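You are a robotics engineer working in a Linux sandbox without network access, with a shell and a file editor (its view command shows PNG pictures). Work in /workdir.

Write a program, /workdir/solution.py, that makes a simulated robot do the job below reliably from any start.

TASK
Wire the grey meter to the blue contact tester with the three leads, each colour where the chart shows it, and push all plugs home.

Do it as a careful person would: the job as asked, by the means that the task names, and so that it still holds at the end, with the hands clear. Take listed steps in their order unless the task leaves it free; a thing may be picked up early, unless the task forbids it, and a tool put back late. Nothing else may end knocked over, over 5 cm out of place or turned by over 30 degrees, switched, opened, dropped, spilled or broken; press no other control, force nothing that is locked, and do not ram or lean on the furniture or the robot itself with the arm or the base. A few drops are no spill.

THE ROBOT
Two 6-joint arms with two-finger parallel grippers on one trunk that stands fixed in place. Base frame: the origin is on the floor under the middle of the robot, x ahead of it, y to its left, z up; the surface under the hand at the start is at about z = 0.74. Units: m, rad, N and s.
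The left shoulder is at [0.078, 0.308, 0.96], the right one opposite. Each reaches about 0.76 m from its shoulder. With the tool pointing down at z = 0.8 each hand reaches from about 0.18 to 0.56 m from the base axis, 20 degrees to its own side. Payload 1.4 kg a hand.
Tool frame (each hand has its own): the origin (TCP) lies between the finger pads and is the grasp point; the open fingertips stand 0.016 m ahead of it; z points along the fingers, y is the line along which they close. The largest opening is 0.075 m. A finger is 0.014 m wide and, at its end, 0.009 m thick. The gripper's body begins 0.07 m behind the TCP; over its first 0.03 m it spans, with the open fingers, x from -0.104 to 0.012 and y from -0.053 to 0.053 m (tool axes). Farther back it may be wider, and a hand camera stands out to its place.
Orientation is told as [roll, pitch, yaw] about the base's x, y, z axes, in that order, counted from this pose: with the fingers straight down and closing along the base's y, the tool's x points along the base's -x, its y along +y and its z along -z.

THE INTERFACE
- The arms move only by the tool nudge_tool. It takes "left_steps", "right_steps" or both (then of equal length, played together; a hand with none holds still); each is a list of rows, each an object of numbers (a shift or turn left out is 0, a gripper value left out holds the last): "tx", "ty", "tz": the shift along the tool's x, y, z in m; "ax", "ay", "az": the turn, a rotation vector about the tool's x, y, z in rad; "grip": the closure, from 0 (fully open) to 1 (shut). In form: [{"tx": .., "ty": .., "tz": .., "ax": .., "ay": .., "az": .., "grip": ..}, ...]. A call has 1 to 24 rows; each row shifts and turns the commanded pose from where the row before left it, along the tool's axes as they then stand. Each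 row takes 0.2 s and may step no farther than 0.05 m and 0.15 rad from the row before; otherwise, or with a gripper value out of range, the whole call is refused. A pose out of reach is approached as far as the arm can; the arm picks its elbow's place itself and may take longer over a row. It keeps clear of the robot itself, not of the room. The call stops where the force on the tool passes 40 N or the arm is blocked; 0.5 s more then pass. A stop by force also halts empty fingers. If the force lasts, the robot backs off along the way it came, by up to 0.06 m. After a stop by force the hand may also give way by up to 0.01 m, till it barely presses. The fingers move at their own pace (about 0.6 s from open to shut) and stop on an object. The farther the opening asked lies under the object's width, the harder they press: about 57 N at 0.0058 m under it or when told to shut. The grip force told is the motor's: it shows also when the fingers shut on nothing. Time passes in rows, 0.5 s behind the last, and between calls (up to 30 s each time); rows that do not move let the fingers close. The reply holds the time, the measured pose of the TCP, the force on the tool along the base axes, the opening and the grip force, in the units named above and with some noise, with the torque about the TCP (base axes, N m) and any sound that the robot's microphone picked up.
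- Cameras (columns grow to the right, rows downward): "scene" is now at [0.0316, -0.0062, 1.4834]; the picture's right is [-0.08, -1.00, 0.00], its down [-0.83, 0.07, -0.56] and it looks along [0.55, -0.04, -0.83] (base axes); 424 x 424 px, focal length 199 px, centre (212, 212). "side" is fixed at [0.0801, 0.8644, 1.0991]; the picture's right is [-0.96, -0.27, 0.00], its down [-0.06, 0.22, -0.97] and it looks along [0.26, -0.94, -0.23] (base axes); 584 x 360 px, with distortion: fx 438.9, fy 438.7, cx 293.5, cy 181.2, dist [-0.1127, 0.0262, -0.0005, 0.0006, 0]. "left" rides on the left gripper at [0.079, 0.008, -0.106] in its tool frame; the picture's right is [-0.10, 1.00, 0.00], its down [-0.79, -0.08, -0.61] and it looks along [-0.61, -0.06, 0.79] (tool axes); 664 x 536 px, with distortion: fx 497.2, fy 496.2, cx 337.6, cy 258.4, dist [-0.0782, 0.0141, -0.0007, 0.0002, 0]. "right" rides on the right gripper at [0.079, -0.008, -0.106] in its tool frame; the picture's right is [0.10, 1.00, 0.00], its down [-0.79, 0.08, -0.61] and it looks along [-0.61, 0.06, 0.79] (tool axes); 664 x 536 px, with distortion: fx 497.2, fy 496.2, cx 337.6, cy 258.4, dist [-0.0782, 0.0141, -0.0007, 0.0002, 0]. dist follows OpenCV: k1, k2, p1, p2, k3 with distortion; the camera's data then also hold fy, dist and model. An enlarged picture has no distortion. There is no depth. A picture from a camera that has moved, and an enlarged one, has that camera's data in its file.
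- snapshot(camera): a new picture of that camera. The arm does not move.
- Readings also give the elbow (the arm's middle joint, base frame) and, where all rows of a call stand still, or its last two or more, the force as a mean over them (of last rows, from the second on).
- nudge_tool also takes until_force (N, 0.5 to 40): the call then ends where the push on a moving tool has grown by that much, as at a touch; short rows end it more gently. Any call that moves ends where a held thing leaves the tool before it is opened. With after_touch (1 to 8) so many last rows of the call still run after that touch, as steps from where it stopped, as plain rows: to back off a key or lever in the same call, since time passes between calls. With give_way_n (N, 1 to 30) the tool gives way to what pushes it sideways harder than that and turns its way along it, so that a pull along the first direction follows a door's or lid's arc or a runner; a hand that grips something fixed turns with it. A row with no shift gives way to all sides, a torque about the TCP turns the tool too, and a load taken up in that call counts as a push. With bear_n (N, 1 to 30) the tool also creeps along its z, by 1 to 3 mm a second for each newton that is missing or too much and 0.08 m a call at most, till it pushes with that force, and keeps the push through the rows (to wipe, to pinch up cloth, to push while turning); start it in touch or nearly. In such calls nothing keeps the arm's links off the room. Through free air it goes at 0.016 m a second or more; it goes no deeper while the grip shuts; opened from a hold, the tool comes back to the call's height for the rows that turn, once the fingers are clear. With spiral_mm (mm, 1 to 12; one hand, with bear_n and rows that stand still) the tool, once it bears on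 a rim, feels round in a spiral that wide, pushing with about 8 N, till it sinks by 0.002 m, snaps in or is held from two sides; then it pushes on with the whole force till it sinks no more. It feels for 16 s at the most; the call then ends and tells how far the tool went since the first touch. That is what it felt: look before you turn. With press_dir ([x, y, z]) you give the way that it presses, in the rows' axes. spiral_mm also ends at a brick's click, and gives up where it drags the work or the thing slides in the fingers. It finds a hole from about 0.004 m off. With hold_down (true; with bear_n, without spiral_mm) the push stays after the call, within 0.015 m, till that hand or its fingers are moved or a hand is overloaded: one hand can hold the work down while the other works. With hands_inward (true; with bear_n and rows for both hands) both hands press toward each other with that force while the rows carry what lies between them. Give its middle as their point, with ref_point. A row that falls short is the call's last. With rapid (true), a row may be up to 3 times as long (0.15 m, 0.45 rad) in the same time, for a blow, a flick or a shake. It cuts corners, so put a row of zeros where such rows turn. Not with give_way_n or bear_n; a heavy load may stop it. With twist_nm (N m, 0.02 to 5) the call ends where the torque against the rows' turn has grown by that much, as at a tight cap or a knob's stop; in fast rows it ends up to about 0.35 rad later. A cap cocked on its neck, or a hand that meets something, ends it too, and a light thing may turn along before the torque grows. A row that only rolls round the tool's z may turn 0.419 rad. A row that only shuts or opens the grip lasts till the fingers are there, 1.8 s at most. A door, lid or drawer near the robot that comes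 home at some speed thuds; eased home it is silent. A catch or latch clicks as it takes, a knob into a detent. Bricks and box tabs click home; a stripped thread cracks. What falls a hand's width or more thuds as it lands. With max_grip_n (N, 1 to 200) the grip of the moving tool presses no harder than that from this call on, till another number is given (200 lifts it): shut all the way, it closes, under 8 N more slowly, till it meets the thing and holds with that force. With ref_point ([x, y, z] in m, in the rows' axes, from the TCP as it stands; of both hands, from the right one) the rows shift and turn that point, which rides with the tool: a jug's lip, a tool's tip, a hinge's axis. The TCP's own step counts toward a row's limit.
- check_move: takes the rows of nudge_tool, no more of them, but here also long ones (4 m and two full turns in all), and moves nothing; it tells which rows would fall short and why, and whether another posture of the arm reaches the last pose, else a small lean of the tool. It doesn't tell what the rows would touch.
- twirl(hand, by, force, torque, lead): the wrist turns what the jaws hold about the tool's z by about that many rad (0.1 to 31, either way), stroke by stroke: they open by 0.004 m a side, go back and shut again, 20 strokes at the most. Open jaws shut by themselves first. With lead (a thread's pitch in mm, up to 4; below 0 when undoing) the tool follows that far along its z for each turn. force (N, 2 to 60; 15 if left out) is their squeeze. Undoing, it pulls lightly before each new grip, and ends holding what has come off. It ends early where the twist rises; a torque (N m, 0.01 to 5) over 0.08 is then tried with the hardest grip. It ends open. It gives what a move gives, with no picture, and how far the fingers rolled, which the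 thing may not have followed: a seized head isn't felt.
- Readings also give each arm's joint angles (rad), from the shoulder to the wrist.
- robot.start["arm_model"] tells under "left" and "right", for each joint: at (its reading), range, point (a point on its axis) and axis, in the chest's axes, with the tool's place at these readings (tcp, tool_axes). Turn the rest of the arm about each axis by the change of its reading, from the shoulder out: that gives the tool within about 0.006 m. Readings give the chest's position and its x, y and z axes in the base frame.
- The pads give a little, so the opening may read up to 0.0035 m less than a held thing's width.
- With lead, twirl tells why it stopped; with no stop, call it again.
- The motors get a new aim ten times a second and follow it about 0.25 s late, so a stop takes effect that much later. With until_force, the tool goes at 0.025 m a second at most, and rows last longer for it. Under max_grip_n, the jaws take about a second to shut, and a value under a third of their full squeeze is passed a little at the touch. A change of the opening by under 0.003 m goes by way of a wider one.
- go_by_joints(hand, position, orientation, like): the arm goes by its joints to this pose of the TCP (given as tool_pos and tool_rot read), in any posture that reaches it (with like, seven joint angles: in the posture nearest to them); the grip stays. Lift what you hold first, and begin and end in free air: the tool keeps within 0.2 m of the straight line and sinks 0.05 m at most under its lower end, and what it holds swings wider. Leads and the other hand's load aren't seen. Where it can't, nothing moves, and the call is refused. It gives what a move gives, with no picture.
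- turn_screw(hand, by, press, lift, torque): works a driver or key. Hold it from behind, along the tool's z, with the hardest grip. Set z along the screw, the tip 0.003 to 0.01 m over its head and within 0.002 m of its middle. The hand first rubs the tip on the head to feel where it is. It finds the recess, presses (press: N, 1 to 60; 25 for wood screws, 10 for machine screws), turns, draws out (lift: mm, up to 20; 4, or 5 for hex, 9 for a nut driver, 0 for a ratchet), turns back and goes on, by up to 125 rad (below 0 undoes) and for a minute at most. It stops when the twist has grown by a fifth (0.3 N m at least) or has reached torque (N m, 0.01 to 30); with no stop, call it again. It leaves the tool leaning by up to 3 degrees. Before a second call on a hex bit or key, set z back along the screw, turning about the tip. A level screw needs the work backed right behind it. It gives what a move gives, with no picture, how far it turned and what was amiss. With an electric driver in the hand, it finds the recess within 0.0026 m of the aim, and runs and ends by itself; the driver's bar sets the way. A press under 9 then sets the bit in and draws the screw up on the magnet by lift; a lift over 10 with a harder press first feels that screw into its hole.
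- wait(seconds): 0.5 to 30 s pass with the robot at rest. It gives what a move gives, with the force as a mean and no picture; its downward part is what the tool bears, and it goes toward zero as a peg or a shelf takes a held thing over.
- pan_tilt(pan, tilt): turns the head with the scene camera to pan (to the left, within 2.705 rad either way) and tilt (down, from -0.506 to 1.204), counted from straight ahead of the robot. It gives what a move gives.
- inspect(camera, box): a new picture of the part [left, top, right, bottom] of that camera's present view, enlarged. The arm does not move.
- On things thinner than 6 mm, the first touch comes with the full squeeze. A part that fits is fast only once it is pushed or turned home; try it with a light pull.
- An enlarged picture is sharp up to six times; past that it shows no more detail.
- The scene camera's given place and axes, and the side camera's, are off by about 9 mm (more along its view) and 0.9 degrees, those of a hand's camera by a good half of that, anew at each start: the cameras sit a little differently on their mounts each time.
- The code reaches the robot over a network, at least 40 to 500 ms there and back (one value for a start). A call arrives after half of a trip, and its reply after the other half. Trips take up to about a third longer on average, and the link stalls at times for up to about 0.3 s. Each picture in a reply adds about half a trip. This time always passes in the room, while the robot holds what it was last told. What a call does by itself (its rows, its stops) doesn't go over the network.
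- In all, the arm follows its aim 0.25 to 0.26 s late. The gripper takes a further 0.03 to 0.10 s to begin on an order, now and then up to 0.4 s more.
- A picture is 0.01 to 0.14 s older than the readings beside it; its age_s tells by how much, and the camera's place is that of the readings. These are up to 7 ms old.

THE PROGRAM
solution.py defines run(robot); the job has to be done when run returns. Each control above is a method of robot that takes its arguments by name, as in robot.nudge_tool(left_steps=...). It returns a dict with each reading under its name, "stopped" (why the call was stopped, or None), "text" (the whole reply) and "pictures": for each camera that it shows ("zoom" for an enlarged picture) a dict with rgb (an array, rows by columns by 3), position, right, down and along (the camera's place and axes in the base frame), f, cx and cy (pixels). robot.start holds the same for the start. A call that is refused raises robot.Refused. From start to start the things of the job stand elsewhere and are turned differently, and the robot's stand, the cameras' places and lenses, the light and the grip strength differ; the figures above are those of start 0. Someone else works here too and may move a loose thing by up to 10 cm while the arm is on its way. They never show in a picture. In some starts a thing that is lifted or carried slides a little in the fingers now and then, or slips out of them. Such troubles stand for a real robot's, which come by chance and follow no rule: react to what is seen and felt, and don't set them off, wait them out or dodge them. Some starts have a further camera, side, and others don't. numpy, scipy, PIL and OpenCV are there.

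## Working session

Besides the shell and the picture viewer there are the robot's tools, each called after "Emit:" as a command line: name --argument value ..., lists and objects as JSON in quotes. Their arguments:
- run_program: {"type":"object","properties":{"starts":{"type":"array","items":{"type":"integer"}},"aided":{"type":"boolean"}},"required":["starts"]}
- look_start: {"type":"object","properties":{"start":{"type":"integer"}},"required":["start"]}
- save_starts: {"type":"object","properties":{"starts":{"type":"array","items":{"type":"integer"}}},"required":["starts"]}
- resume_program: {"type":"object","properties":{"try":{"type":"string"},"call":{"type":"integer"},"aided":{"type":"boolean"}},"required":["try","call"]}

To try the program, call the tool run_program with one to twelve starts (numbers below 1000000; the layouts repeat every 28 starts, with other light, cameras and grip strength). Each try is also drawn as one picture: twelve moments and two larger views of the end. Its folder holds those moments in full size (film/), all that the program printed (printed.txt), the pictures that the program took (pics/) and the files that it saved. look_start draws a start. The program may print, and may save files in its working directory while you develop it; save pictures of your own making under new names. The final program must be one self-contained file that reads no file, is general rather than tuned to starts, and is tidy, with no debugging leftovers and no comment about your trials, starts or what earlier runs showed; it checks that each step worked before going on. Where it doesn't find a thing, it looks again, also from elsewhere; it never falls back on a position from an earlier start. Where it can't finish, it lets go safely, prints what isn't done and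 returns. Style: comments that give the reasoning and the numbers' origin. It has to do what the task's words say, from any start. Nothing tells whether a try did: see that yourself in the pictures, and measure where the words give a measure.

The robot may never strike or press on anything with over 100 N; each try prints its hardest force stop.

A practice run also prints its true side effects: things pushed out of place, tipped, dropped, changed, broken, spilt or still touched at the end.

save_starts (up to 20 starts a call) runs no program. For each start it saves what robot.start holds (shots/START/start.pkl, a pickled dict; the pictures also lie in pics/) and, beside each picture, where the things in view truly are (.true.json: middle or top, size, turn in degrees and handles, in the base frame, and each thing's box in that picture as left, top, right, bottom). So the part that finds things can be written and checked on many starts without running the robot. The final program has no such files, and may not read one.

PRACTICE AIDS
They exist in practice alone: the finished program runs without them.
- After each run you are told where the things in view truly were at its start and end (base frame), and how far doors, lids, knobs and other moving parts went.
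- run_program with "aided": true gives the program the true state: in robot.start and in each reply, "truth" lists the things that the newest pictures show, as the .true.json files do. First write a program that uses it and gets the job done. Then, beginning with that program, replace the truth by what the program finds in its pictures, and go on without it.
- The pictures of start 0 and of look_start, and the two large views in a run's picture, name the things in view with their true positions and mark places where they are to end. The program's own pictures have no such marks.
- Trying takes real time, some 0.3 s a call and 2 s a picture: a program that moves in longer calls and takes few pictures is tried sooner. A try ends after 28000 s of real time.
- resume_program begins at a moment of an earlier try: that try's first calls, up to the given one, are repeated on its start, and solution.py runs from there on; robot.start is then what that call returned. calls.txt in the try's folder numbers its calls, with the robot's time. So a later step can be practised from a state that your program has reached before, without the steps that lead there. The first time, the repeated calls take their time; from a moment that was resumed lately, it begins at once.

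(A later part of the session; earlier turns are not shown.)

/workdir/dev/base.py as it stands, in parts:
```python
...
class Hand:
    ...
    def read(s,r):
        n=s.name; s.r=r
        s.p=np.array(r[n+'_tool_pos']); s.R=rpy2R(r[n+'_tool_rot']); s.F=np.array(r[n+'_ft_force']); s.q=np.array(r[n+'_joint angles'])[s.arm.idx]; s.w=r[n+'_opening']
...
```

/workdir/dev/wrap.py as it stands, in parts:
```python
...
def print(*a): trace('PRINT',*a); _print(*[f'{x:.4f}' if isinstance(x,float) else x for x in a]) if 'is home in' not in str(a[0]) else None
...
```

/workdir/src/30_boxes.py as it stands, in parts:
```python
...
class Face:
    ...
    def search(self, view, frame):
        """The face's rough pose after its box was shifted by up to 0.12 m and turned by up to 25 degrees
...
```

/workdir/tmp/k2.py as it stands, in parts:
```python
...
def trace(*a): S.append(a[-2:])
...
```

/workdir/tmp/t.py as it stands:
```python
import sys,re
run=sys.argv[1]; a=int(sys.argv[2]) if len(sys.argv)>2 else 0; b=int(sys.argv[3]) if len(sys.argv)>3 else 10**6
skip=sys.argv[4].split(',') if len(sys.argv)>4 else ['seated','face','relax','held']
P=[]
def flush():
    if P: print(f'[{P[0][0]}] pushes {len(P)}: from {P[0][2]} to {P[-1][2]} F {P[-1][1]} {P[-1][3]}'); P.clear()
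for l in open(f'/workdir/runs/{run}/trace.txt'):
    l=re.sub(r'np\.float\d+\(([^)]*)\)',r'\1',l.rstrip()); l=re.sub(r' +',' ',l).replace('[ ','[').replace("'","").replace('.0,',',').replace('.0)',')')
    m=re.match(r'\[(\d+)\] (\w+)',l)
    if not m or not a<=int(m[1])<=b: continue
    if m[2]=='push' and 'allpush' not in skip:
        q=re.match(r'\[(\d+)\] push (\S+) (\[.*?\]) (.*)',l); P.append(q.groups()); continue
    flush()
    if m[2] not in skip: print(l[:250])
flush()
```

View /workdir/tmp/a.png

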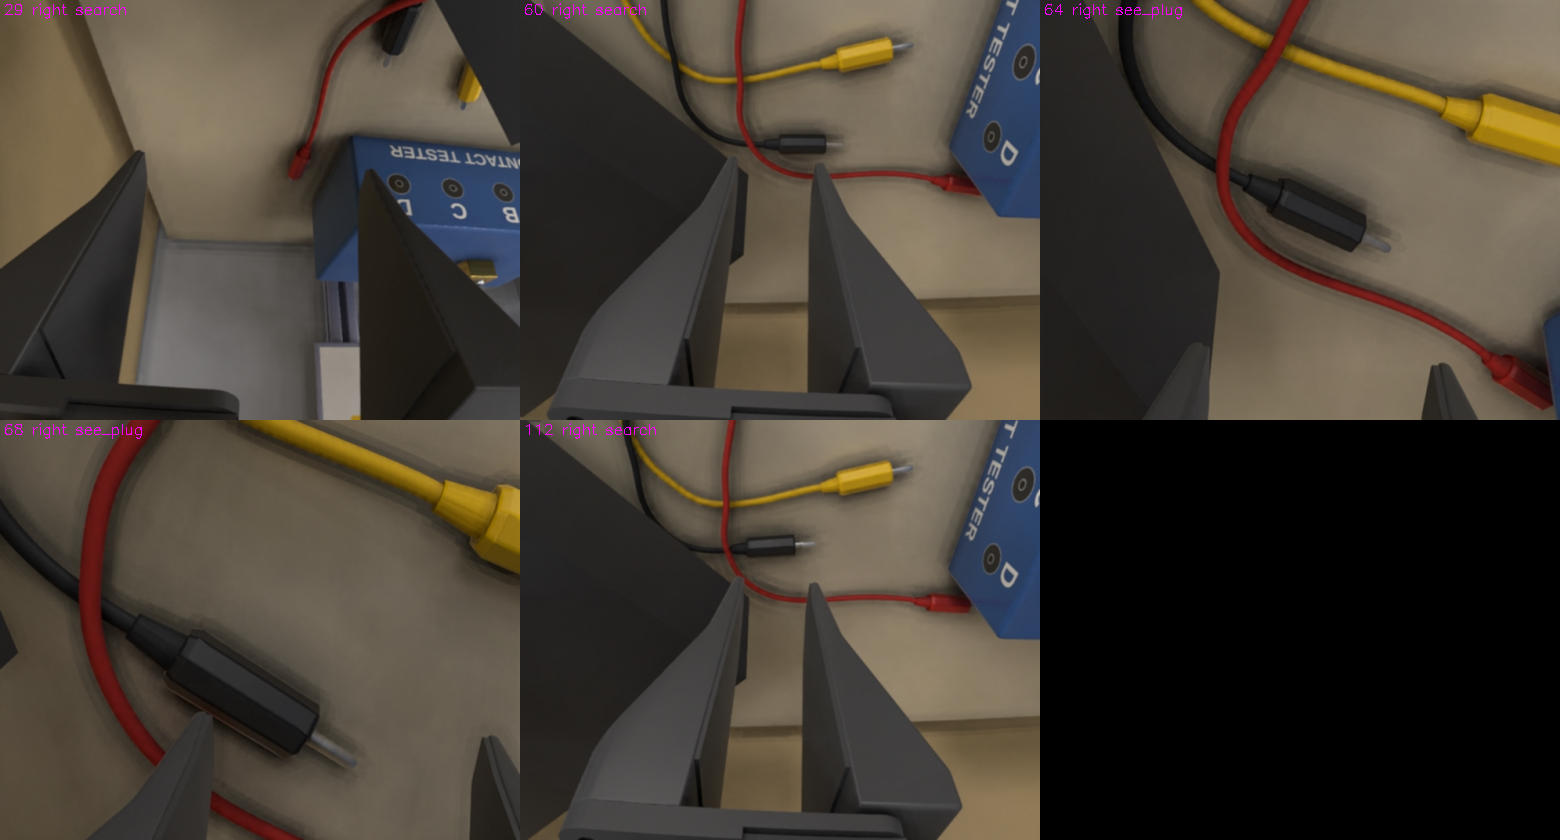

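```bash
cd /workdir && cat > tmp/picks.py <<'E'
import re,glob,sys,numpy as np,collections
nums=lambda s:[float(x) for x in re.findall(r'-?\d+\.?\d*',s)]
C=collections.defaultdict(collections.Counter)
for f in sorted(glob.glob('runs/0*/trace.txt')):
    if not re.search(sys.argv[1],f): continue
    txt=open(f).read()
    for blk in re.split(r'(?=\[\d+\] JOB)',txt)[1:]:
        m=re.match(r'\[(\d+)\] JOB (\(.*?\)) (\w+) (\[.*?\]) (\w+) (\S+)',blk)
        pl=re.findall(r'\] plan (\w+) (\S+) (\S+) (\[.*?\])',blk); gr=re.findall(r'\] (?:grip|drag) (\S+) (\S+)',blk)
        tr=re.findall(r'PRINT Trying again: (.*)',blk)
        kind=pl[-1][0] if pl else m[5]; skew=abs(float(pl[-1][2])) if pl else None
        if 'EMUL' in blk and tr: continue
        out=re.sub('red|black|yellow|left|right','',tr[0])[:40] if tr else 'ok'
        C[kind,skew][out]+=1
        if (kind=='drag' or (skew or 0)>=40) and 'look there' not in out: print(f[5:-10],m[1],m[2],nums(m[4])[:2],nums(m[4])[5],kind,m[6],skew,gr[:1],out)
for k in sorted(C,key=str): print(k,dict(C[k]))
E
python3 tmp/picks.py '0(2[0-5])_' | grep -v "023_start114"
```

```text
021_start40 312 ('red', 'tester', 1) [480.7, -396.7] -10.0 drag 8.32 None [] the hand finds no place to take the  lea
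021_start40 322 ('red', 'tester', 1) [480.7, -396.7] -10.0 drag 11.32 None [] the hand finds no place to take the  lea
021_start40 342 ('red', 'tester', 1) [480.7, -396.7] -10.0 drag 14.32 None [] the hand finds no place to take the  lea
021_start40 352 ('red', 'tester', 1) [480.7, -396.7] -10.0 drag 17.32 None [] the hand finds no place to take the  lea
021_start40 363 ('red', 'tester', 1) [480.7, -396.7] -10.0 drag 20.32 None [] the hand finds no place to take the  lea
021_start40 385 ('red', 'tester', 1) [480.7, -396.7] -10.0 drag 23.32 None [] the hand finds no place to take the  lea
021_start40 396 ('red', 'tester', 1) [480.7, -396.7] -10.0 drag 26.32 None [] the hand finds no place to take the  lea
021_start40 407 ('red', 'tester', 1) [479.7, -396.7] -10.0 drag 29.32 None [] the hand finds no place to take the  lea
021_start40 428 ('red', 'tester', 1) [480.7, -396.7] -10.0 drag 32.32 None [] the hand finds no place to take the  lea
021_start40 438 ('red', 'tester', 1) [480.7, -396.7] -10.0 drag 35.32 None [] the hand finds no place to take the  lea
021_start40 448 ('red', 'tester', 1) [480.7, -396.7] -10.0 drag 38.32 None [] the hand finds no place to take the  lea
021_start40 468 ('red', 'tester', 1) [480.7, -396.7] -10.0 drag 41.32 None [] the hand finds no place to take the  lea
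021_start40 478 ('red', 'tester', 1) [480.7, -396.7] -10.0 drag 44.32 None [] the hand finds no place to take the  lea
021_start40 488 ('red', 'tester', 1) [480.7, -396.7] -10.0 drag 47.32 None [] the hand finds no place to take the  lea
021_start40 508 ('red', 'tester', 1) [480.7, -396.7] -10.0 drag 50.32 None [] the hand finds no place to take the  lea
021_start40 518 ('red', 'tester', 1) [480.7, -396.7] -10.0 drag 53.32 None [] the hand finds no place to take the  lea
021_start40 528 ('red', 'tester', 1) [480.7, -396.7] -10.0 drag 56.32 None [] the hand finds no place to take the  lea
021_start40 538 ('red', 'tester', 1) [480.7, -396.7] -10.0 drag 59.32 None [] the hand finds no place to take the  lea
021_start40 558 ('red', 'tester', 1) [480.7, -396.7] -10.0 drag 62.32 None [] the hand finds no place to take the  lea
021_start40 568 ('red', 'tester', 1) [480.7, -396.7] -10.0 drag 65.32 None [] the hand finds no place to take the  lea
021_start40 578 ('red', 'tester', 1) [480.7, -396.7] -10.0 drag 68.32 None [] the hand finds no place to take the  lea
021_start40 598 ('red', 'tester', 1) [480.7, -396.7] -10.0 drag 71.32 None [] the hand finds no place to take the  lea
021_start40 608 ('red', 'tester', 1) [480.7, -396.7] -10.0 drag 74.32 None [] the hand finds no place to take the  lea
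021_start43 282 ('yellow', 'meter', 1) [326.5, 254.0] 20.0 plug 4.10 40.0 [('-0.10', '12.00')] another lead lies between the fingers wi
021_start83 346 ('red', 'tester', 1) [579.6, -372.5] 10.0 drag 9.49 None [('2.34', '3.70')] ok
021_start92 305 ('black', 'tester', 0) [677.3, 163.5] 80.0 drag 9.10 None [('3.17', '3.20')] ok
021_start92 396 ('yellow', 'tester', 3) [707.1, 110.4] 50.0 drag 9.35 None [('4.20', '3.30')] ok
021_start94 26 ('yellow', 'tester', 3) [584.4, -390.0] 0.0 drag 10.62 None [('1.35', '3.10')] ok
022_start33 280 ('red', 'tester', 1) [596.0, -376.1] 10.0 drag 9.95 None [('-3.03', '2.90')] ok
022_start34 291 ('red', 'tester', 1) [598.9, -313.3] 0.0 drag 9.14 None [('2.87', '3.30')] ok
022_start74 194 ('red', 'meter', 0) [489.6, 34.3] 0.0 drag 8.71 None [('-4.38', '3.30')] ok
022_start74 282 ('yellow', 'meter', 1) [560.8, 44.3] -20.0 drag 9.19 None [('-5.08', '2.40')] ok
022_start74 376 ('red', 'tester', 1) [551.7, -543.0] -30.0 drag 8.91 None [('1.43', '3.10')] ok
023_start115 318 ('yellow', 'tester', 3) [417.8, -237.1] 20.0 drag 8.47 None [('3.04', '3.60')] ok
023_start120 286 ('black', 'tester', 0) [663.2, 149.0] 80.0 drag 9.10 None [('6.34', '3.50')] ok
023_start120 365 ('yellow', 'tester', 3) [715.0, 112.8] 50.0 drag 9.40 None [('8.84', '2.80')] ok
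023_start122 27 ('yellow', 'tester', 3) [583.5, -387.6] 0.0 drag 10.51 None [('2.25', '3.20')] ok
023_start128 21 ('black', 'tester', 0) [327.4, -614.3] -50.0 drag 13.95 None [] the hand finds no place to take the  lea
023_start128 435 ('black', 'meter', 3) [644.5, -270.1] -80.0 drag 8.90 None [('1.71', '3.20')] ok
023_start131 295 ('yellow', 'tester', 3) [524.0, -434.1] 10.0 drag 9.57 None [('-0.45', '3.30')] ok
023_start132 42 ('black', 'tester', 0) [180.5, -480.6] -50.0 carry 11.74 40.0 [('4.78', '11.80')] ok
023_start132 238 ('yellow', 'tester', 3) [254.7, -448.4] -30.0 carry 10.24 40.0 [('0.62', '12.10')] ok
023_start132 328 ('red', 'meter', 0) [736.5, -237.2] -50.0 plug 5.00 40.0 [('-0.71', '11.90')] ok
024_start145 481 ('red', 'tester', 1) [591.9, -376.5] 10.0 drag 9.95 None [('-4.64', '3.10')] ok
025_start147 400 ('red', 'tester', 1) [548.8, -385.3] 0.0 drag 8.79 None [('6.53', '3.20')] ok
025_start149 546 ('black', 'tester', 0) [508.7, -370.9] 20.0 drag 8.60 None [('1.67', '3.50')] ok
025_start150 29 ('yellow', 'tester', 3) [586.1, -387.9] 0.0 drag 9.69 None [('1.30', '3.50')] ok
025_start156 456 ('black', 'meter', 3) [653.4, -265.6] -80.0 drag 8.80 None [('0.87', '3.20')] ok
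025_start156 683 ('black', 'tester', 0) [302.2, -432.3] -40.0 drag 8.63 None [('-0.64', '3.50')] ok
025_start160 29 ('black', 'tester', 0) [308.1, -613.5] -40.0 drag 13.32 None [('-0.87', '2.30')] the fingers do not have the  lead alone.
('carry', 0.0) {'ok': 12, 'something holds the  hand.': 2, 'the fingers came down on something besid': 1}
('carry', 10.0) {'ok': 1}
('carry', 20.0) {'ok': 1}
('carry', 30.0) {'something holds the  hand.': 1}
('carry', 40.0) {'ok': 2}
('carry', None) {'the fingers have no room at the  plug.': 3, "the hand's camera does not show the  plu": 1, 'the  hand cannot look there.': 33}
('drag', None) {'the hand finds no place to take the  lea': 24, 'ok': 21, 'the fingers do not have the  lead alone.': 1}
('plug', 0.0) {'ok': 183, 'another lead lies between the fingers wi': 2, 'the  plug cannot go in as it is held.': 2, 'something holds the  hand.': 3, 'the  plug does not go home.': 1}
('plug', 10.0) {'ok': 11, 'another lead lies between the fingers wi': 1}
('plug', 20.0) {'ok': 13}
('plug', 30.0) {'ok': 9}
('plug', 40.0) {'another lead lies between the fingers wi': 1, 'ok': 1}
('plug', None) {'the fingers have no room at the  plug.': 8, 'the  hand cannot look there.': 4, "the hand's camera does not show the  plu": 4}
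('push', None) {'something holds the  hand.': 8, 'ok': 3, 'the  plug does not go home.': 2}
```

```bash
cd /workdir && cat src/40_plugs.py
```

```text
# ---------------------------------------------------------------- seeing the plugs

def solid(rings, sides, longest=3 * MM):
    """Corners and edges of a convex prism with these (x, half width) rings. The edges are cut into pieces
    no longer than this, each given by its two ends and the outward normals of its two faces."""
    angles = (np.arange(sides) + 0.5) * 2 * np.pi / sides
    circle = np.c_[0 * angles, np.cos(angles), np.sin(angles)] / np.cos(np.pi / sides)
    corners = np.array([circle * half + [x, 0, 0] for x, half in rings])
    after = np.roll(corners, -1, axis=1)
    normals = unit(np.cross(corners[1:] - corners[:-1], after[:-1] - corners[:-1]))
    ends = np.tile([[[1.0, 0, 0]]], (1, sides, 1))
    faces = np.concatenate([ends, normals, -ends])
    round_edges = np.stack([corners, after, faces[:-1], faces[1:]], 2)
    long_edges = np.stack([corners[:-1], corners[1:], normals, np.roll(normals, 1, axis=1)], 2)
    pieces = []
    for start, end, *sides in np.concatenate([round_edges, long_edges]).reshape(-1, 4, 3):
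        cuts = np.linspace(start, end, int(np.linalg.norm(end - start) / longest) + 2)
        pieces += [[a, b, *sides] for a, b in zip(cuts[:-1], cuts[1:])]
    return corners.reshape(-1, 3), np.array(pieces)


REAR = -BODY - BEVEL
BODY_RINGS = [(0, FLAT), (-BODY, FLAT), (REAR, BEVEL_FLAT)]
BODY_CORNERS, BODY_EDGES = solid(BODY_RINGS, 8)
TAIL_CORNERS, TAIL_EDGES = solid([(REAR, TAIL_RADII[0]), (REAR - TAIL, TAIL_RADII[1])], 16)
LEAD_CORNERS, _ = solid([(REAR - TAIL, CABLE), (REAR - TAIL - 10 * MM, CABLE)], 8)
EDGES = np.concatenate([BODY_EDGES, TAIL_EDGES])
OF_BODY = np.arange(len(EDGES)) < len(BODY_EDGES)
FINE_EDGES = np.concatenate([solid(BODY_RINGS, 8, 1.5 * MM)[1], TAIL_EDGES])
ALONG = np.arange(-65, 15) * MM       # places along a plug, from its lead to the tip of its pin


def hull_mask(shape, *point_sets):
    mask = np.zeros(shape, np.uint8)
    for points in point_sets:
        cv2.fillConvexPoly(mask, cv2.convexHull(np.round(points * 8).astype(np.int32)), 1, shift=3)
    return mask


class Ground:
    """A picture thrown onto the level of a point, round that point, at 1 px per mm, rows along x."""

    def __init__(self, view, middle, reach, room, arms):
        span = np.arange(-reach, reach, MM)
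        self.eye, self.middle = view.frame[:3, 3], middle
        self.points = grid(shift(*middle), 0, span, 1, span)
        flat, self.shown = view.flatten(self.points)
        self.shown &= room.on_table(self.points) & ((self.points - self.eye) @ view.frame[:3, 2] > 0)
        for corners in room.screens(arms):
            if corners[:, 2].max() < self.eye[2] or np.all((corners - self.eye) @ view.frame[:3, 2] > 0):
                self.shown &= hull_mask(self.shown.shape, self.cells(corners)[:, ::-1]) == 0
        # Most of what lies round a plug is table.
        self.table = np.median(flat[self.shown], axis=0) if self.shown.any() else np.full(3, 128.0)
        self.match = {colour: colour_match(flat, self.table, colour) * self.shown for colour in COLOURS}
        # From afar the black lead is too thin to show its hue. It is a dark line, 3 to 9 mm wide, like nothing
        # else but the shadows close beside the other leads.
        dark = cv2.morphologyEx(-np.log((flat + 8) / (self.table + 8)).max(2), cv2.MORPH_OPEN, disc(3))
        line = np.minimum(ramp(dark, 0.3, 0.6), ramp(cv2.morphologyEx(dark, cv2.MORPH_TOPHAT, disc(9)), 0.2, 0.45))
        near = cv2.dilate(np.maximum(self.match["red"], self.match["yellow"]), disc(13))
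        self.match["black"] = np.maximum(self.match["black"], line * self.shown * (near < 0.5))

    def cells(self, points):
        """(row, column) at which the camera shows these points."""
        height = self.eye[2] - self.middle[2]
        drop = np.maximum(self.eye[2] - points[..., 2:], height / 20)
        return (self.eye + (points - self.eye) * height / drop - self.points[0, 0])[..., :2] / MM

    def hides(self, point):
        return sample(self.shown.astype(np.float32), self.cells(point[None])[..., ::-1])[0] < 0.5

    def plugs(self, colour, headings=np.arange(0, 360, 10) * DEG, expected=()):
        """(score, frame) of what looks like a plug of this colour, best first."""
        own, found = self.match[colour], []
        # What is hidden, by another lead too, may or may not be the plug.
        hidden = np.clip(sum(self.match.values()) - own + ~self.shown, 0, 1 - own)
        layers = np.pad(np.dstack([own + 0.5 * hidden, own + 0.15 * hidden]), [(75, 75), (75, 75), (0, 0)])
        # 9 mm fit into a plug's body and not into a lead.
        seeds = [peak[:2] for peak in peaks(cv2.blur(own, (9, 9)) - cv2.blur(own, (41, 41)), 0.35, 22, 8)]
        for row, column in seeds + [self.cells(place).astype(int) for place in expected]:
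            window, place = layers[row:row + 151, column:column + 151], self.points[row, column]
            scores = [self.likeness(window, place, heading) for heading in headings]
            step, i, j = np.unravel_index(np.argmax(scores), np.shape(scores))
            frame = level(place + [(i - 15) * MM, (j - 15) * MM, 0], headings[step])
            found.append((np.max(scores), frame @ shift(BODY / 2)))
        found.sort(key=lambda plug: -plug[0])
        return [(score, frame) for i, (score, frame) in enumerate(found)
                if score > 0.45 and all(distance(frame, other) > 12 * MM for _, other in found[:i])]

    def likeness(self, window, place, heading):
        """How well a plug with this heading fits at each cell within 15 mm of the place. A plug is
        coloured over its body and tail and not beside or ahead of them, which tells it from a lead or
        a patch of that colour, and tells its front from its rear."""
        frame = level(place, heading) @ shift(BODY / 2)
        inner, outer = (sliding_window_view(window[..., i], (31, 31)) for i in (0, 1))

        def drawn(*solids):
            parts = [self.cells(apply(frame, part)) - self.cells(place) + 60 for part in solids]
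            return hull_mask((121, 121), *[part[:, ::-1] for part in parts])

        def mean(layer, mask):
            return layer[rows[::3], columns[::3]].sum(0) / max(len(rows[::3]), 1)
        body, whole = drawn(BODY_CORNERS), drawn(BODY_CORNERS, TAIL_CORNERS, LEAD_CORNERS)
        away = cv2.distanceTransform(1 - whole, cv2.DIST_L2, 3)
        border = (away > 1.5) & (away < 5.5) & (cv2.distanceTransform(1 - body, cv2.DIST_L2, 3) < 8)
        ahead = drawn(BODY_CORNERS + [14 * MM, 0, 0]) & (away > 3)
        tail = drawn(TAIL_CORNERS, LEAD_CORNERS) & (1 - body)
        fill = mean(inner, cv2.erode(body, np.ones((3, 3))))
        return np.minimum(fill, 0.75 * fill + 0.3 * mean(inner, tail)) - mean(outer, border) - 0.4 * mean(outer, ahead)

    def lead_at(self, colour, frames):
        """Of these frames, the one behind which 15 mm of lead of this colour lie; None if there is none."""
        line = np.arange(-15, 1)[:, None] * [MM, 0, 0]
        cells = self.cells(np.array([apply(frame, line) for frame in frames]))
        scores = sample(cv2.blur(self.match[colour], (3, 3)), cells[..., ::-1]).mean(1)
        return frames[scores.argmax()] if scores.max() > 0.25 else None

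    def lead_across(self, colour, piece, reach):
        """The frame on a lead of this colour that runs within reach (mm) beside this one; None if there is none."""
        found = self.lead_at(colour, [piece @ level([0, side * MM, 0], bend * DEG) @ shift(7 * MM)
                                      for side in range(-reach, reach + 1) for bend in range(-30, 31, 10)])
        return None if found is None else found @ shift(-7 * MM)

    def lead(self, colour, plug):
        """Frames 10 mm apart along the first 0.2 m of a plug's lead, x toward the plug."""
        frames = [plug @ shift(REAR - TAIL, 0, CABLE - FLAT)]
        while len(frames) < 20:
            frame = self.lead_at(colour, [frames[-1] @ level([0, side * MM, 0], bend * DEG)
                                          for bend in range(-40, 41, 10) for side in (0, -2, 2)])
            if frame is None:
                break
            frames.append(frame @ shift(-10 * MM))
        return frames[1:]

    def lost_ends(self, colour):
        """Where leads of this colour run out of sight: frames as if their plugs lay just beyond."""
        rim = cv2.dilate((~self.shown).astype(np.uint8), np.ones((13, 13)))
        for row, column, _ in peaks(cv2.blur(self.match[colour], (3, 3)) * rim, 0.5, 25, 6):
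            frames = [level(self.points[row, column], heading * DEG) for heading in range(0, 360, 10)]
            frames = [frame for frame in frames if self.hides(apply(frame, [20 * MM, 0, 0]))]
            frame = self.lead_at(colour, frames) if frames else None
            if frame is not None:
                yield frame @ shift(TAIL - REAR)

    def litter(self, frame, lengths, widths, but=None):
        """The share of a patch of table, with these spans (mm) in the frame, that leads and plugs cover."""
        cells = self.cells(grid(frame, 0, np.arange(*lengths) * MM, 1, np.arange(*widths) * MM))
        return sum(sample(self.match[colour], cells[..., ::-1]).mean() for colour in COLOURS if colour != but)

    def leads_at(self, plug, colour):
        """For each place along a lying plug of this colour, from 0 to 1: whether another lead lies over it, and
        whether one lies beside it where the fingers shut."""
        def others(sides, heights):
            points = np.stack(np.broadcast_arrays(ALONG[:, None], sides * MM, heights), -1)
            cells = self.cells(apply(plug, points))[..., ::-1]
            return sum(sample(self.match[other], cells) for other in COLOURS if other != colour)
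        top = np.interp(ALONG, [REAR - TAIL, REAR - MM, REAR, 0, MM], [CABLE, TAIL_RADII[0], FLAT, FLAT, CABLE])
        over = ramp(others(np.arange(-1, 2), top[:, None]).mean(1), 0.3, 0.7)
        beside = ramp(others(np.r_[-17:-6, 7:18], CABLE - FLAT).sum(1), 1, 3)
        # The grey pin would pass for a black lead, but a lead shows beside it too.
        return over * ((ALONG < -MM) | (beside[ALONG > -5 * MM].sum() > 2)), beside


def plug_marks(view, frame):
    """The pieces of edge that the camera sees of a plug at this pose: their ends in the plug's frame,
    their normals and lengths in the picture, and which of them lie on the plug's outline."""
    eye = apply(inverse(frame), view.frame[:3, 3])
    facing = (np.einsum("eij,ej->ei", EDGES[:, 2:], eye - EDGES[:, 0]) > 0).sum(1)
    ends = view.pixels(apply(frame, EDGES[:, :2]))
    middles, normals = ends.mean(1), unit(ends[:, 1] - ends[:, 0]) @ [[0, 1], [-1, 0]]
    body, tail, lead = (view.pixels(apply(frame, part)) for part in (BODY_CORNERS, TAIL_CORNERS, LEAD_CORNERS))
    centres = np.where(OF_BODY[:, None], body.mean(0), tail.mean(0))
    normals *= np.sign(((middles - centres) * normals).sum(1, keepdims=True))

    def within(part):
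        sides = ConvexHull(part).equations
        return (middles @ sides[:, :2].T + sides[:, 2]).max(1) < 1
    from_behind = eye[0] < REAR
    hidden = within(lead) | np.where(OF_BODY, within(tail) & from_behind, within(body) & (not from_behind))
    outline = (facing == 1) & ~np.where(OF_BODY, within(tail), within(body))
    # The tail is nearly round: along it only its outline shows.
    sharp = OF_BODY | (EDGES[:, 0, 0] == EDGES[:, 1, 0])
    keep = ((facing == 1) | ((facing == 2) & sharp)) & ~hidden & view.inside(middles, 6)
    return EDGES[keep, :2], normals[keep], np.linalg.norm(ends[:, 1] - ends[:, 0], axis=1)[keep], outline[keep]


def fit_plug(view, match, frame):
    """Draw a lying plug's pose onto the edges in the picture: first its outline onto the colour's border,
    then all edges onto the steepest change nearby. Returns the pose and the share of the edges that was found."""
    slack = np.array([0.15, 0.1, 0.3, 0.03, 0.03, 0.012])     # how far the given pose is trusted: 3 rad, 3 m
    first, six = frame, np.zeros(6)
    pixel = distance(frame, view.frame) / view.focal[0]
    for reach in np.array([4, 2.5, 1.2, 0.7, 0.5, 0.4]) * MM:
        pieces, normals, _, outline = plug_marks(view, frame)
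        spots = apply(frame, pieces[:, :1] + np.linspace(0.15, 0.85, 6)[:, None] * np.diff(pieces, axis=1))
        offsets = np.arange(-1.0, 1.01, 0.05) * max(reach / pixel, 2.0)
        lines = view.pixels(spots)[:, :, None] + normals[:, None, None] * offsets[:, None]
        blur = max(0.8 / (offsets[1] - offsets[0]), 1.0)
        drop = -gaussian_filter1d(sample(match, lines).mean(1), 2 * blur, order=1) * 5 * blur
        change = np.linalg.norm(gaussian_filter1d(sample(view.rgb, lines).mean(1), blur, axis=1, order=1),
                                axis=2) * 2.5 * blur
        near = np.exp(-0.5 * (offsets / offsets[-1]) ** 2)
        if reach > 0.9 * MM:
            where, height = summit(drop * near)
            weight = np.clip(height / 0.5, 0, 1) * outline
        else:
            where, height = summit(change * near)
            weight = np.clip((height - 2) / 12, 0, 1) * np.where(outline, 1, 0.6)
        weight *= (where > 1) & (where < len(offsets) - 2)
        model = pieces.mean(1)
        target = view.pixels(apply(frame, model)) + normals * np.interp(where, np.arange(41), offsets)[:, None]
        scale = max(reach / 5 / pixel, 0.4)

        def gaps(six):
            return ((view.pixels(apply(first @ twist(six), model)) - target) * normals).sum(1)

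        def misses(six):
            off = gaps(six) / scale
            return np.r_[weight * off / (1 + off ** 2) ** 0.4, six / slack]
        six = least_squares(misses, six, x_scale=[0.01] * 3 + [MM] * 3, xtol=1e-4, ftol=1e-4).x
        frame = first @ twist(six)
    found = weight * np.exp(-0.5 * (gaps(six) / max(0.15 * MM / pixel, 0.6)) ** 2)
    return frame, 0.6 * found[outline].mean() + 0.4 * found[~outline].mean() / 0.6


def lying_plug(view, grounds, colour, guess, reach, swing):
    """The pose of the plug that lies within reach (m) and swing (degrees) of the guess, near the level of one of
    the grounds; None if there is none. A right fit finds 0.55 to 0.8 of the edges. One that went astray finds under
    0.5: the strict colour may leave out a mirroring face, and the faint one may take in the plug's shadow."""
    middle, fits = guess @ shift(-BODY / 2), [(0.5, None)]
    strict, faint = (colour_match(view.rgb, grounds[0].table, colour, faint) for faint in (False, True))
    headings = heading_of(guess) + np.arange(-swing, swing + 1, 10) * DEG
    likely = [plug for ground in grounds for plug in ground.plugs(colour, headings, [ground.middle])]
    seeds = [frame for _, frame in sorted(likely, key=lambda plug: -plug[0])
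             if distance(frame @ shift(-BODY / 2), middle) < 1.5 * reach] + [guess]
    others = [shift(7 * MM), shift(-7 * MM), *(pose(turn([roll, 0, 0])) for roll in (0.3, -0.3)),
              shift(y=4 * MM), shift(y=-4 * MM)]
    for seed, match in itertools.product(seeds + [seeds[0] @ other for other in others],
                                         ((strict + faint) / 2, faint, strict)):
        frame, found = fit_plug(view, match, seed)
        # The plug's size in the picture tells its height, which the readings give to some 15 mm.
        found -= ((apply(frame, [-BODY / 2, 0, 0])[2] - guess[2, 3]) / (60 * MM)) ** 2
        trace("see", colour, eul(frame), found)
        fits.append((found, level(frame[:3, 3], heading_of(frame))))
        if found > 0.72 or sum(fit[0] > 0.62 for fit in fits) > 5:
            break
    return max(fits, key=lambda fit: fit[0])[1]


def held_marks(view, upright, roll):
    """The pieces of edge that show of a plug between the pads, rolled about its axis from this frame: their
    middles, their lengths and outward normals in the picture, their places along the plug, and how much
    lighter than the inner face the outer one shines."""
    frame = upright @ pose(turn([roll, 0, 0]))
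    ends = apply(frame, FINE_EDGES[:, :2])
    x, y, z = apply(inverse(upright), ends.mean(1)).T
    sights = unit(apply(inverse(frame), view.frame[:3, 3]) - FINE_EDGES[:, 0])
    facing = np.einsum("eij,ej->ei", FINE_EDGES[:, 2:], sights)
    ring, outline = FINE_EDGES[:, 0, 0] == FINE_EDGES[:, 1, 0], facing.min(1) < 0
    # The pads cover the sides and the lead hangs before the bottom.
    keep = (facing.max(1) > 0) & (np.abs(y) < FLAT - 0.8 * MM) & ((z > 0) | (np.abs(y) > 2.5 * MM)) \
        & (ring | outline | (x > REAR))
    middles, axis = ends[keep].mean(1), frame[:3, 3] + x[keep, None] * frame[:3, 0]
    normals = np.diff(view.pixels(ends[keep]), axis=1)[:, 0] @ [[0, 1], [-1, 0]]
    normals *= np.sign((normals * (view.pixels(middles) - view.pixels(axis))).sum(1, keepdims=True))
    # The more a face is seen edge on, the more it mirrors.
    step = np.ptp((1 - np.clip(facing, 0, 1)) ** 3, axis=1) * (ring | outline) * (x < 0.1 * MM - BODY)
    return middles, np.linalg.norm(normals, axis=1), unit(normals), x[keep], step[keep]


def edge_field(view, sigma):
    """For each pixel: the direction of a thin edge, doubled so that dark-to-light and light-to-dark are the
    same (12 grey levels count as half an edge); and the slope of blue, which only mirroring adds to a plug."""
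    down, right = np.array(np.gradient(cv2.GaussianBlur(view.rgb, (0, 0), sigma), axis=(0, 1))) * sigma * 2.5
    doubled = ((right + 1j * down) ** 2).mean(2)
    size = np.sqrt(np.abs(doubled)).astype(np.float32) + 1e-6
    thin = cv2.morphologyEx(size, cv2.MORPH_TOPHAT, disc(2 * int(2 * sigma) + 1))
    doubled *= thin / (thin + 12) / size ** 2
    slopes = np.tanh(np.dstack([right[..., 2], down[..., 2]]) / 60)
    return np.dstack([doubled.real, doubled.imag, slopes]).astype(np.float32)


def held_plug(view, guess):
    """The pose of a plug between the pads, which leave it free to slide and to pitch, and how many mm of edge
    show ahead of its shoulder. The camera sees it from behind, and its faces mirror the box, so its outline is
    of little use. First the shoulder is found, which tells place and roll; then the front edge, which tells
    the pitch; then both are refined."""
    def steps(span, step):
        return np.arange(-span, span + step / 2, step)

    def shown(points, normals):
        seen = cv2.remap(field, view.pixels(points).astype(np.float32), None, cv2.INTER_LINEAR)
        edge = (seen[..., :2] @ [1, 1j] * (normals @ [1, -1j]) ** 2).real
        return np.maximum(edge, 0), (seen[..., 2:] * normals).sum(-1)
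    pixel, pivot = distance(guess, view.frame) / view.focal[0], shift(-BODY, 0, FLAT)
    plug, roll, fits = guess, 0.0, {}
    sight = unit((guess @ pivot - view.frame)[:3, 3])
    across = unit(np.cross(sight, guess[:3, 1]))
    # Each stage: the part, the blur (mm), turns (roll, pitch, yaw; degrees) and shifts (along the line of
    # sight, sideways, up; mm) to try.
    for part, blur, turns, moves in (
            ("rear", 0.15, (np.arange(-15, 23, 7.5), [0], [0]), ([0], steps(1, 0.2), steps(7, 0.15))),
            ("rear", 0.08, (steps(4, 2), [0], [0]), (steps(6, 1), steps(0.2, 0.1), steps(0.3, 0.1))),
            ("front", 0.09, ([0], steps(21, 0.3), steps(2.4, 0.8)), ([0], [0], [0])),
            ("all", 0.06, (steps(2, 1), steps(0.3, 0.15), steps(0.4, 0.2)),
             (steps(2, 0.5), steps(0.1, 0.05), steps(0.1, 0.05)))):
        # A front edge shows 4 to 15 mm. With under 1.5 mm it is lost against the box, and the pitch stays.
        sigma, best = blur * MM / pixel, (1.5 if part == "front" else -np.inf, plug, roll)
        field = edge_field(view, sigma)
        moves = cuboid(*moves) * MM @ [sight, np.cross(across, sight), across]
        for more, pitch, yaw in cuboid(*turns) * DEG:
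            upright = plug @ pivot @ pose(turn([0, pitch, yaw])) @ inverse(pivot)
            middles, lengths, normals, xs, step = held_marks(view, upright, roll + more)
            length = np.diff(view.pixels(apply(upright @ pivot, [[0, 0, 0], [BODY, 0, 0]])), axis=0)[0, 1]
            rear = xs < 0.1 * MM - BODY
            used = {"rear": rear, "front": ~rear | (xs < REAR - 0.1 * MM), "all": rear | ~rear}[part]
            used = used & (rear | (abs(length) > 5 * sigma))
            edge, slope = shown(middles[used] + moves[:, None], normals[used])
            scores = (edge - 0.05 + 2 * (part != "front") * step[used] * slope) @ lengths[used] * pixel / MM
            scores -= 0.2 * np.abs(((plug @ pivot - guess @ pivot)[:3, 3] + moves) @ sight) / MM
            scores -= 0.1 * abs(pitch) / DEG
            # An edge of the box beyond the plug would pass for its front, if the top between were not bare.
            front, backs = used & (xs > -0.1 * MM), np.arange(4 * sigma, length - 5 * sigma, sigma) / length * BODY
            if len(backs) and front.any():
                between, _ = shown(middles[front] - backs[:, None, None] * upright[:3, 0], normals[front])
                scores -= (between @ lengths[front]).max() * pixel / MM
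            if scores.max() > best[0]:
                best = scores.max(), shift(*moves[scores.argmax()]) @ upright, roll + more
        fits[part], plug, roll = best
    return plug, fits["front"]


def covered(view, plug, colour):
    """The share of a held plug's rear end that has another hue than its own: a lead lies in front of it. In light
    and in shade, red's green and yellow's blue are under 0.4 of their red, and black's are over 0.6."""
    rear = np.vstack([BODY_CORNERS[BODY_CORNERS[:, 0] == REAR], TAIL_CORNERS])
    red, green, blue = view.rgb[hull_mask(view.rgb.shape[:2], view.pixels(apply(plug, rear))) > 0].T + 3
    return np.mean(np.select([green < 0.48 * red, blue < 0.48 * red], ["red", "yellow"], "black") != colour)


def plug_shows(view, socket, colour, table):
    """How much of this colour shows where a plug in this socket has the rear half of its body."""
    points = grid(socket, 0, np.arange(-27, -11) * MM, 1, np.arange(-10, 11) * MM)
    across = colour_match(view.flatten(points)[0], table, colour).mean(0)
    return sliding_window_view(across, 9).mean(1).max()
```

```bash
cd /workdir && for s in 147 149 150 164 156; do echo == $s; python3 - <<E
import re,subprocess
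out=subprocess.run('python3 tmp/t.py 025_start$s 0 9999 seated,face,held,see,anchor,loose,mount,line,plan,grip,seek,EXC',shell=True,capture_output=True,text=True).stdout.split('\n')
i=[k for k,l in enumerate(out) if 'EMUL deaf' in l][0]
j=[k for k,l in enumerate(out) if 'is home' in l and k>i][0]
for l in out[i:j+1]: print(l[:140])
E
done
```

```text
== 147
[183] EMUL deaf
[183] JOB (yellow, tester, 3) right [439.6 -346.8 746.7 0. 0. 10. ] plug 0.89
[211] pushes 7: from [-14.1 0.1 2.4] to [-5.1 -0.1 -0.2] F 3.50 [-6.2 0. 5.7]
[219] pushes 7: from [-5.7 0.1 -0.9] to [-2.3 -0.2 0.3] F 11.00 [-13.2 1. 0.3]
[226] UNHEARD snap
[226] pushes 3: from [-0. 0.5 0.8] to [1.6 0.7 0.4] F 12.50 [-19.9 -0.6 6.3]
[229] relax [-2.3 -0.7 -2.3] [-7.5 0.6 10.4]
[231] stays [-2.9 -0.3 -0.3 -0. -1.8 -0. ]
[237] regrip 11.80 [-36.8 0. 10.1 180. 40. 180. ] -2.94 0.80
[238] pushes 10: from [-2.1 -0.4 0.2] to [1.3 0.4 2.1] F 14.00 [-19.5 0.4 3.2]
[248] relax [-2.4 -1.3 -0.6] [-5.5 0.2 4. ]
[250] stays [-2.5 -0.4 0.3 -0. -0.1 -0.4]
[257] regrip 11.80 [-36.8 0. 10.1 180. 40. 180. ] -2.53 0.80
[258] pushes 9: from [-2.1 0. 0. ] to [1.6 1.1 2. ] F 14.00 [-20.3 -0.4 3.5]
[267] relax [-2.3 0.2 -0.8] [-1.6 -0. 4.8]
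[269] stays [-3.6 -0.5 0.3 0. 0.5 0.1]
[269] PRINT The yellow plug is home in the testers socket 4.
== 149
[178] EMUL deaf
[178] JOB (red, meter, 0) left [475.3 173.6 746.7 0. 0. -10. ] plug 1.32
[212] pushes 6: from [-12.9 0.3 2.7] to [-7.7 0.7 0. ] F 3.50 [-4.3 1.5 -1.3]
[219] pushes 9: from [-7.4 0.2 0.1] to [-1.3 0.2 1.4] F 11.00 [-8.5 0. -2.4]
[228] UNHEARD snap
[228] pushes 5: from [1.1 0.3 1.1] to [2.9 0.3 1.2] F 14.00 [-16.1 -0.2 4.5]
[233] relax [-0.3 0.6 -1.4] [-6.3 0.5 6.6]
[235] stays [0.2 0.1 -0.3 0.6 -0. 0. ]
[241] regrip 11.90 [-36.5 0. 9.6 180. 45. 180. ] 0.18 0.80
[242] pushes 9: from [-1.2 0.6 0.2] to [2.3 0.4 1.1] F 14.00 [-17.2 -0. 3.3]
[251] relax [-1.2 0.4 -0.9] [-4.7 -0.2 2.8]
[253] stays [-4.1 0.2 0.1 0.1 -0.3 -0.7]
[260] regrip 12.20 [-36.5 0. 9.6 180. 45. 180. ] 0.18 0.80
[261] pushes 11: from [-0.9 1.4 0.3] to [2.3 0.9 0.9] F 14.00 [-17.8 3. 1.8]
[272] relax [-1.1 1. -1.1] [-2.6 -1. 2.7]
[274] stays [-2. 0.2 -0.1 0.4 -0.8 0. ]
[282] regrip 12.10 [-36.5 0. 9.6 180. 45. 180. ] 0.18 0.80
[283] pushes 10: from [-0.1 2.5 -0.2] to [2.7 1.8 1. ] F 14.00 [-14. 1.2 2.6]
[293] relax [-0.5 1.7 -1.1] [-1.1 0.7 3.2]
[295] stays [0.9 0.1 -0.3 0.4 -1.3 -0.5]
[303] regrip 12.10 [-36.5 0. 9.6 180. 45. 180. ] 0.90 0.80
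[304] pushes 10: from [-0.3 1.4 0.6] to [3.1 1.8 2. ] F 14.00 [-16. -0.4 -0.4]
[314] relax [-0.7 0.9 -0.2] [-2.1 -0.8 2.8]
[315] covered 0.52
[317] PRINT Trying again: another lead lies between the fingers with the red plug.
[324] JOB (red, meter, 0) left [461.3 84.5 787. 0. 0. 2.2] push 0.80
[339] regrip 11.70 [-36.5 0. 9.6 180. 45. 180. ] -6.00 0.80
[340] pushes 10: from [-4.7 1.4 0.2] to [-1.6 1.4 1.6] F 14.00 [-16.1 1.4 0. ]
[350] relax [-5. 1.7 -1.1] [-4.6 1.1 1.4]
[352] stays [-3.9 0.3 0.3 0.7 -0.7 -0.3]
[362] regrip 12.00 [-36.5 0. 9.6 180. 45. 180. ] -3.87 0.80
[363] pushes 10: from [-2.8 0.9 0.9] to [0.7 1.6 2.1] F 14.00 [-17. 0.3 0. ]
[373] relax [-3. 1.2 -0.3] [-4. 1.2 1.9]
[375] stays [-3.8 0.3 0.4 0. 0. -1.4]
[375] PRINT The red plug is home in the meters socket 1.
== 150
[200] EMUL deaf
[200] JOB (black, meter, 3) left [454.5 68.6 746.7 0. 0. -50. ] plug 0.89
[232] pushes 6: from [-13.7 1.3 1.1] to [-6.2 1.3 0.2] F 3.50 [-6. 2.9 1.5]
[239] pushes 5: from [-6.8 0.2 0.6] to [-3.4 1.6 0.8] F 8.00 [-12.1 4.5 1.4]
[244] UNHEARD snap
[244] pushes 6: from [-0.1 1.7 1.9] to [2.9 3.4 1.7] F 14.00 [-14.2 -1.9 3.9]
[250] relax [-1.5 -0.1 -0.5] [-5.5 1.8 1.7]
[252] stays [-2.4 1.2 2.6 0.4 0.8 -0. ]
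[253] STOP stopped in row 2 (left hand): the force on the tool changed by as much as was asked; the commanded pose now lies on the rows line
[254] STOP stopped in row 2 (left hand): the force on the tool changed by as much as was asked; the commanded pose now lies on the rows line
[255] STOP stopped in row 2 (left hand): the force on the tool changed by as much as was asked; the commanded pose now lies on the rows line
[257] PRINT Trying again: something holds the left hand.
[262] JOB (black, meter, 3) left [514.6 -105.6 787. 0. 0. 1.3] push 0.80
[278] regrip 11.50 [-36.5 0. 9.6 180. 45. 180. ] -6.00 0.80
[279] pushes 12: from [-4.3 1.7 0.1] to [1.3 5.8 1.7] F 14.00 [-14.4 -1.8 2.4]
[291] relax [-3.5 2.3 -2.3] [-6.6 4.5 3.7]
[293] stays [2. 0.5 4.2 1.1 0.9 -0.3]
[301] regrip 11.90 [-36.5 0. 9.6 180. 45. 180. ] -6.00 0.80
[302] pushes 10: from [-4.6 1.3 0.3] to [0.5 4.7 1.6] F 14.00 [-15.3 -0.8 4.3]
[312] relax [-3.7 1.5 -1. ] [-4.4 0.7 4.2]
[314] stays [-2.5 0.2 0.1 1.1 -0.8 -1.1]
[324] regrip 12.00 [-36.5 0. 9.6 180. 45. 180. ] -2.45 0.80
[325] pushes 11: from [-0.4 1.7 0.9] to [4.8 5.5 2.1] F 14.00 [-12.8 -2.1 1.9]
[336] relax [0.2 1.8 -1. ] [-5.5 3. 3.2]
[338] stays [-0.5 0. -0.2 0.9 -0.3 -0.7]
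[344] regrip 11.80 [-36.5 0. 9.6 180. 45. 180. ] -0.50 0.80
[345] pushes 12: from [-0.4 1.7 0.7] to [4.9 4.7 2.4] F 14.00 [-15.9 3.5 -1.5]
[357] relax [0.4 1.1 -0.4] [-2.3 -1.5 3. ]
[359] stays [-0.4 0.1 -0.1 0.7 0.6 -1.1]
[361] PRINT Trying again: the black plug does not go home.
[365] JOB (black, meter, 3) left [514.6 -105.6 787. 0. 0. 1.3] push 0.80
[375] regrip 11.90 [-36.5 0. 9.6 180. 45. 180. ] -6.00 0.80
[376] pushes 11: from [-4.6 1.2 0.8] to [0.3 5. 1.1] F 14.00 [-18.9 7. 1.4]
[387] relax [-4.1 1.2 -1.3] [-4.7 3. 2.2]
[389] stays [-2.1 0.1 0.2 1.3 -0. -1.1]
[395] regrip 12.10 [-36.5 0. 9.6 180. 45. 180. ] -2.09 0.80
[396] pushes 12: from [-0.6 1.4 0.6] to [5.1 5.2 1.8] F 14.00 [-17.9 1.4 1.3]
[408] relax [-0. 1.5 -1.1] [-4.7 2.1 2.5]
[410] stays [-0.7 0. -0.1 0.6 0.2 -0.5]
[410] PRINT The black plug is home in the meters socket 4.
== 164
[174] EMUL deaf
[174] JOB (yellow, meter, 1) right [516.3 -145.6 746.7 0. 0. -40. ] plug 0.89
[204] pushes 9: from [-13.8 -0.1 2. ] to [-4.9 -0.7 0.1] F 3.50 [-6.6 -1.3 1.4]
[214] pushes 4: from [-4.9 -0.1 0.2] to [-3.3 0. -0. ] F 8.00 [-10.4 -1.6 3. ]
[218] UNHEARD snap
[218] pushes 6: from [-0.3 0.2 1.1] to [2.8 -0.8 1. ] F 14.00 [-21.1 -0.8 5.6]
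[224] relax [-0.6 -0.1 -1. ] [-6.1 0.3 6.4]
[226] stays [0.2 0. -0.3 -0.1 -0.1 -0. ]
[232] regrip 11.90 [-36.5 0. 9.6 180. 45. 180. ] 0.17 0.80
[233] pushes 10: from [-0.7 -0.3 0.6] to [3.2 -1.5 1.6] F 14.00 [-15.4 -0.9 1.4]
[243] relax [0.1 -0.9 -0.4] [-4.2 0.4 3.8]
[245] stays [-0.8 0.1 -0. -0.6 0. 0. ]
[251] regrip 11.80 [-36.5 0. 9.6 180. 45. 180. ] 0.17 0.80
[252] pushes 11: from [-0.9 -0.7 0.2] to [3.5 -1.4 1.3] F 14.00 [-17.9 -2.7 1.5]
[263] relax [0.3 -1.1 -0.9] [-6.6 -1.2 6.4]
[265] stays [-0.5 -0. -0.2 -0.4 -0.1 -0. ]
[271] regrip 11.80 [-36.5 0. 9.6 180. 45. 180. ] 0.17 0.80
[272] pushes 11: from [-0.9 -0.8 0.4] to [2.9 -1.3 1.3] F 14.00 [-15.6 -3.4 1.8]
[283] relax [-0.1 -0.8 -0.6] [-5.3 -0.4 3.6]
[285] stays [-0.3 0. -0.1 -0.3 -0.2 0.2]
[291] regrip 12.10 [-36.5 0. 9.6 180. 45. 180. ] 0.17 0.80
[292] pushes 10: from [-0.5 -0.8 0.5] to [3.4 -2. 1.9] F 14.00 [-14.5 -0.9 -1.6]
[302] relax [0.3 -1.6 -0.6] [-5.6 -0.8 5.2]
[304] stays [-0.3 0. -0.2 -0.3 -0.1 0.1]
[306] PRINT Trying again: the yellow plug does not go home.
[312] JOB (yellow, meter, 1) right [490.6 -296.6 787. 0. 0. -39.8] push 0.80
[323] regrip 11.70 [-36.5 0. 9.6 180. 45. 180. ] -6.00 0.80
[324] pushes 10: from [-5.4 -0. 0.5] to [-0.8 -1.8 1.8] F 14.00 [-15.8 -2.4 3.1]
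[334] relax [-4.3 -1.4 -0.2] [-2.6 0.7 4. ]
[336] stays [-2.1 -0.1 0.2 -0.3 -0.4 0.3]
[344] regrip 11.50 [-36.5 0. 9.6 180. 45. 180. ] -2.09 0.80
[345] pushes 10: from [-2.2 0.7 0.7] to [2. -1. 2.] F 14.00 [-16.3 -0.2 2. ]
[355] relax [-1.4 -0.4 0. ] [-3.9 1.1 2.8]
[357] stays [-1. -0. 0. -0.2 -0.2 0.2]
[363] regrip 12.10 [-36.5 0. 9.6 180. 45. 180. ] -0.97 0.80
[364] pushes 10: from [-1.6 -0.1 0. ] to [2.5 -1.3 1.7] F 14.00 [-15.1 -0.8 0.7]
[374] relax [-0.5 -0.7 -0.1] [-2.4 1.9 1.5]
[376] stays [-0.7 -0.1 -0. -0.4 0. 0.4]
[380] regrip 11.80 [-36.5 0. 9.6 180. 45. 180. ] -0.70 0.80
[381] pushes 9: from [-1.4 -0. 0.3] to [2.5 -1.1 1.6] F 14.00 [-15.2 1.2 1.1]
[390] relax [-1.1 -0.4 -0.6] [-0.9 -0.3 3.1]
[392] stays [-0.6 0. -0. -0.6 0. 0.2]
[394] PRINT Trying again: the yellow plug does not go home.
[400] JOB (yellow, meter, 1) right [490.6 -296.6 787. 0. 0. -39.8] push 0.80
[413] regrip 11.90 [-36.5 0. 9.6 180. 45. 180. ] -6.00 0.80
[414] pushes 10: from [-5. -0.3 0.2] to [-0.8 -1.7 1.6] F 14.00 [-18. -2. 2.]
[424] relax [-4.1 -1.2 -0.5] [-4.1 -1. 4.2]
[426] stays [-1.6 -0.1 0. -0.5 0.1 0.9]
[432] regrip 12.00 [-36.5 0. 9.6 180. 45. 180. ] -1.65 0.80
[433] pushes 10: from [-0.6 -1. 0.1] to [3.4 -1.8 1.5] F 14.00 [-16.6 -1.8 4.2]
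[443] relax [0.3 -1.8 -0.4] [-6.2 -1.5 4. ]
[445] stays [-0.3 0.1 -0.1 -0.8 -0.1 0.1]
[445] PRINT The yellow plug is home in the meters socket 2.
== 156
[329] EMUL deaf
[329] JOB (red, meter, 0) right [646.2 -196.4 746.7 0. 0. -50. ] plug 1.51
[383] JOB (red, meter, 0) right [555.1 -153.8 746.7 0. 0. -60. ] plug 1.08
[427] pushes 6: from [-13.2 -0.1 2.1] to [-7.7 -1.1 0.1] F 3.50 [-4.8 -2.4 0.6]
[434] pushes 9: from [-7.7 0.2 0.6] to [0.7 -0.5 1.2] F 9.50 [-9.4 -1.8 -0.9] snap
[443] relax [-1.5 0.4 -0.8] [-1.5 0.6 3.5]
[443] PRINT The red plug is home in the meters socket 1.
```

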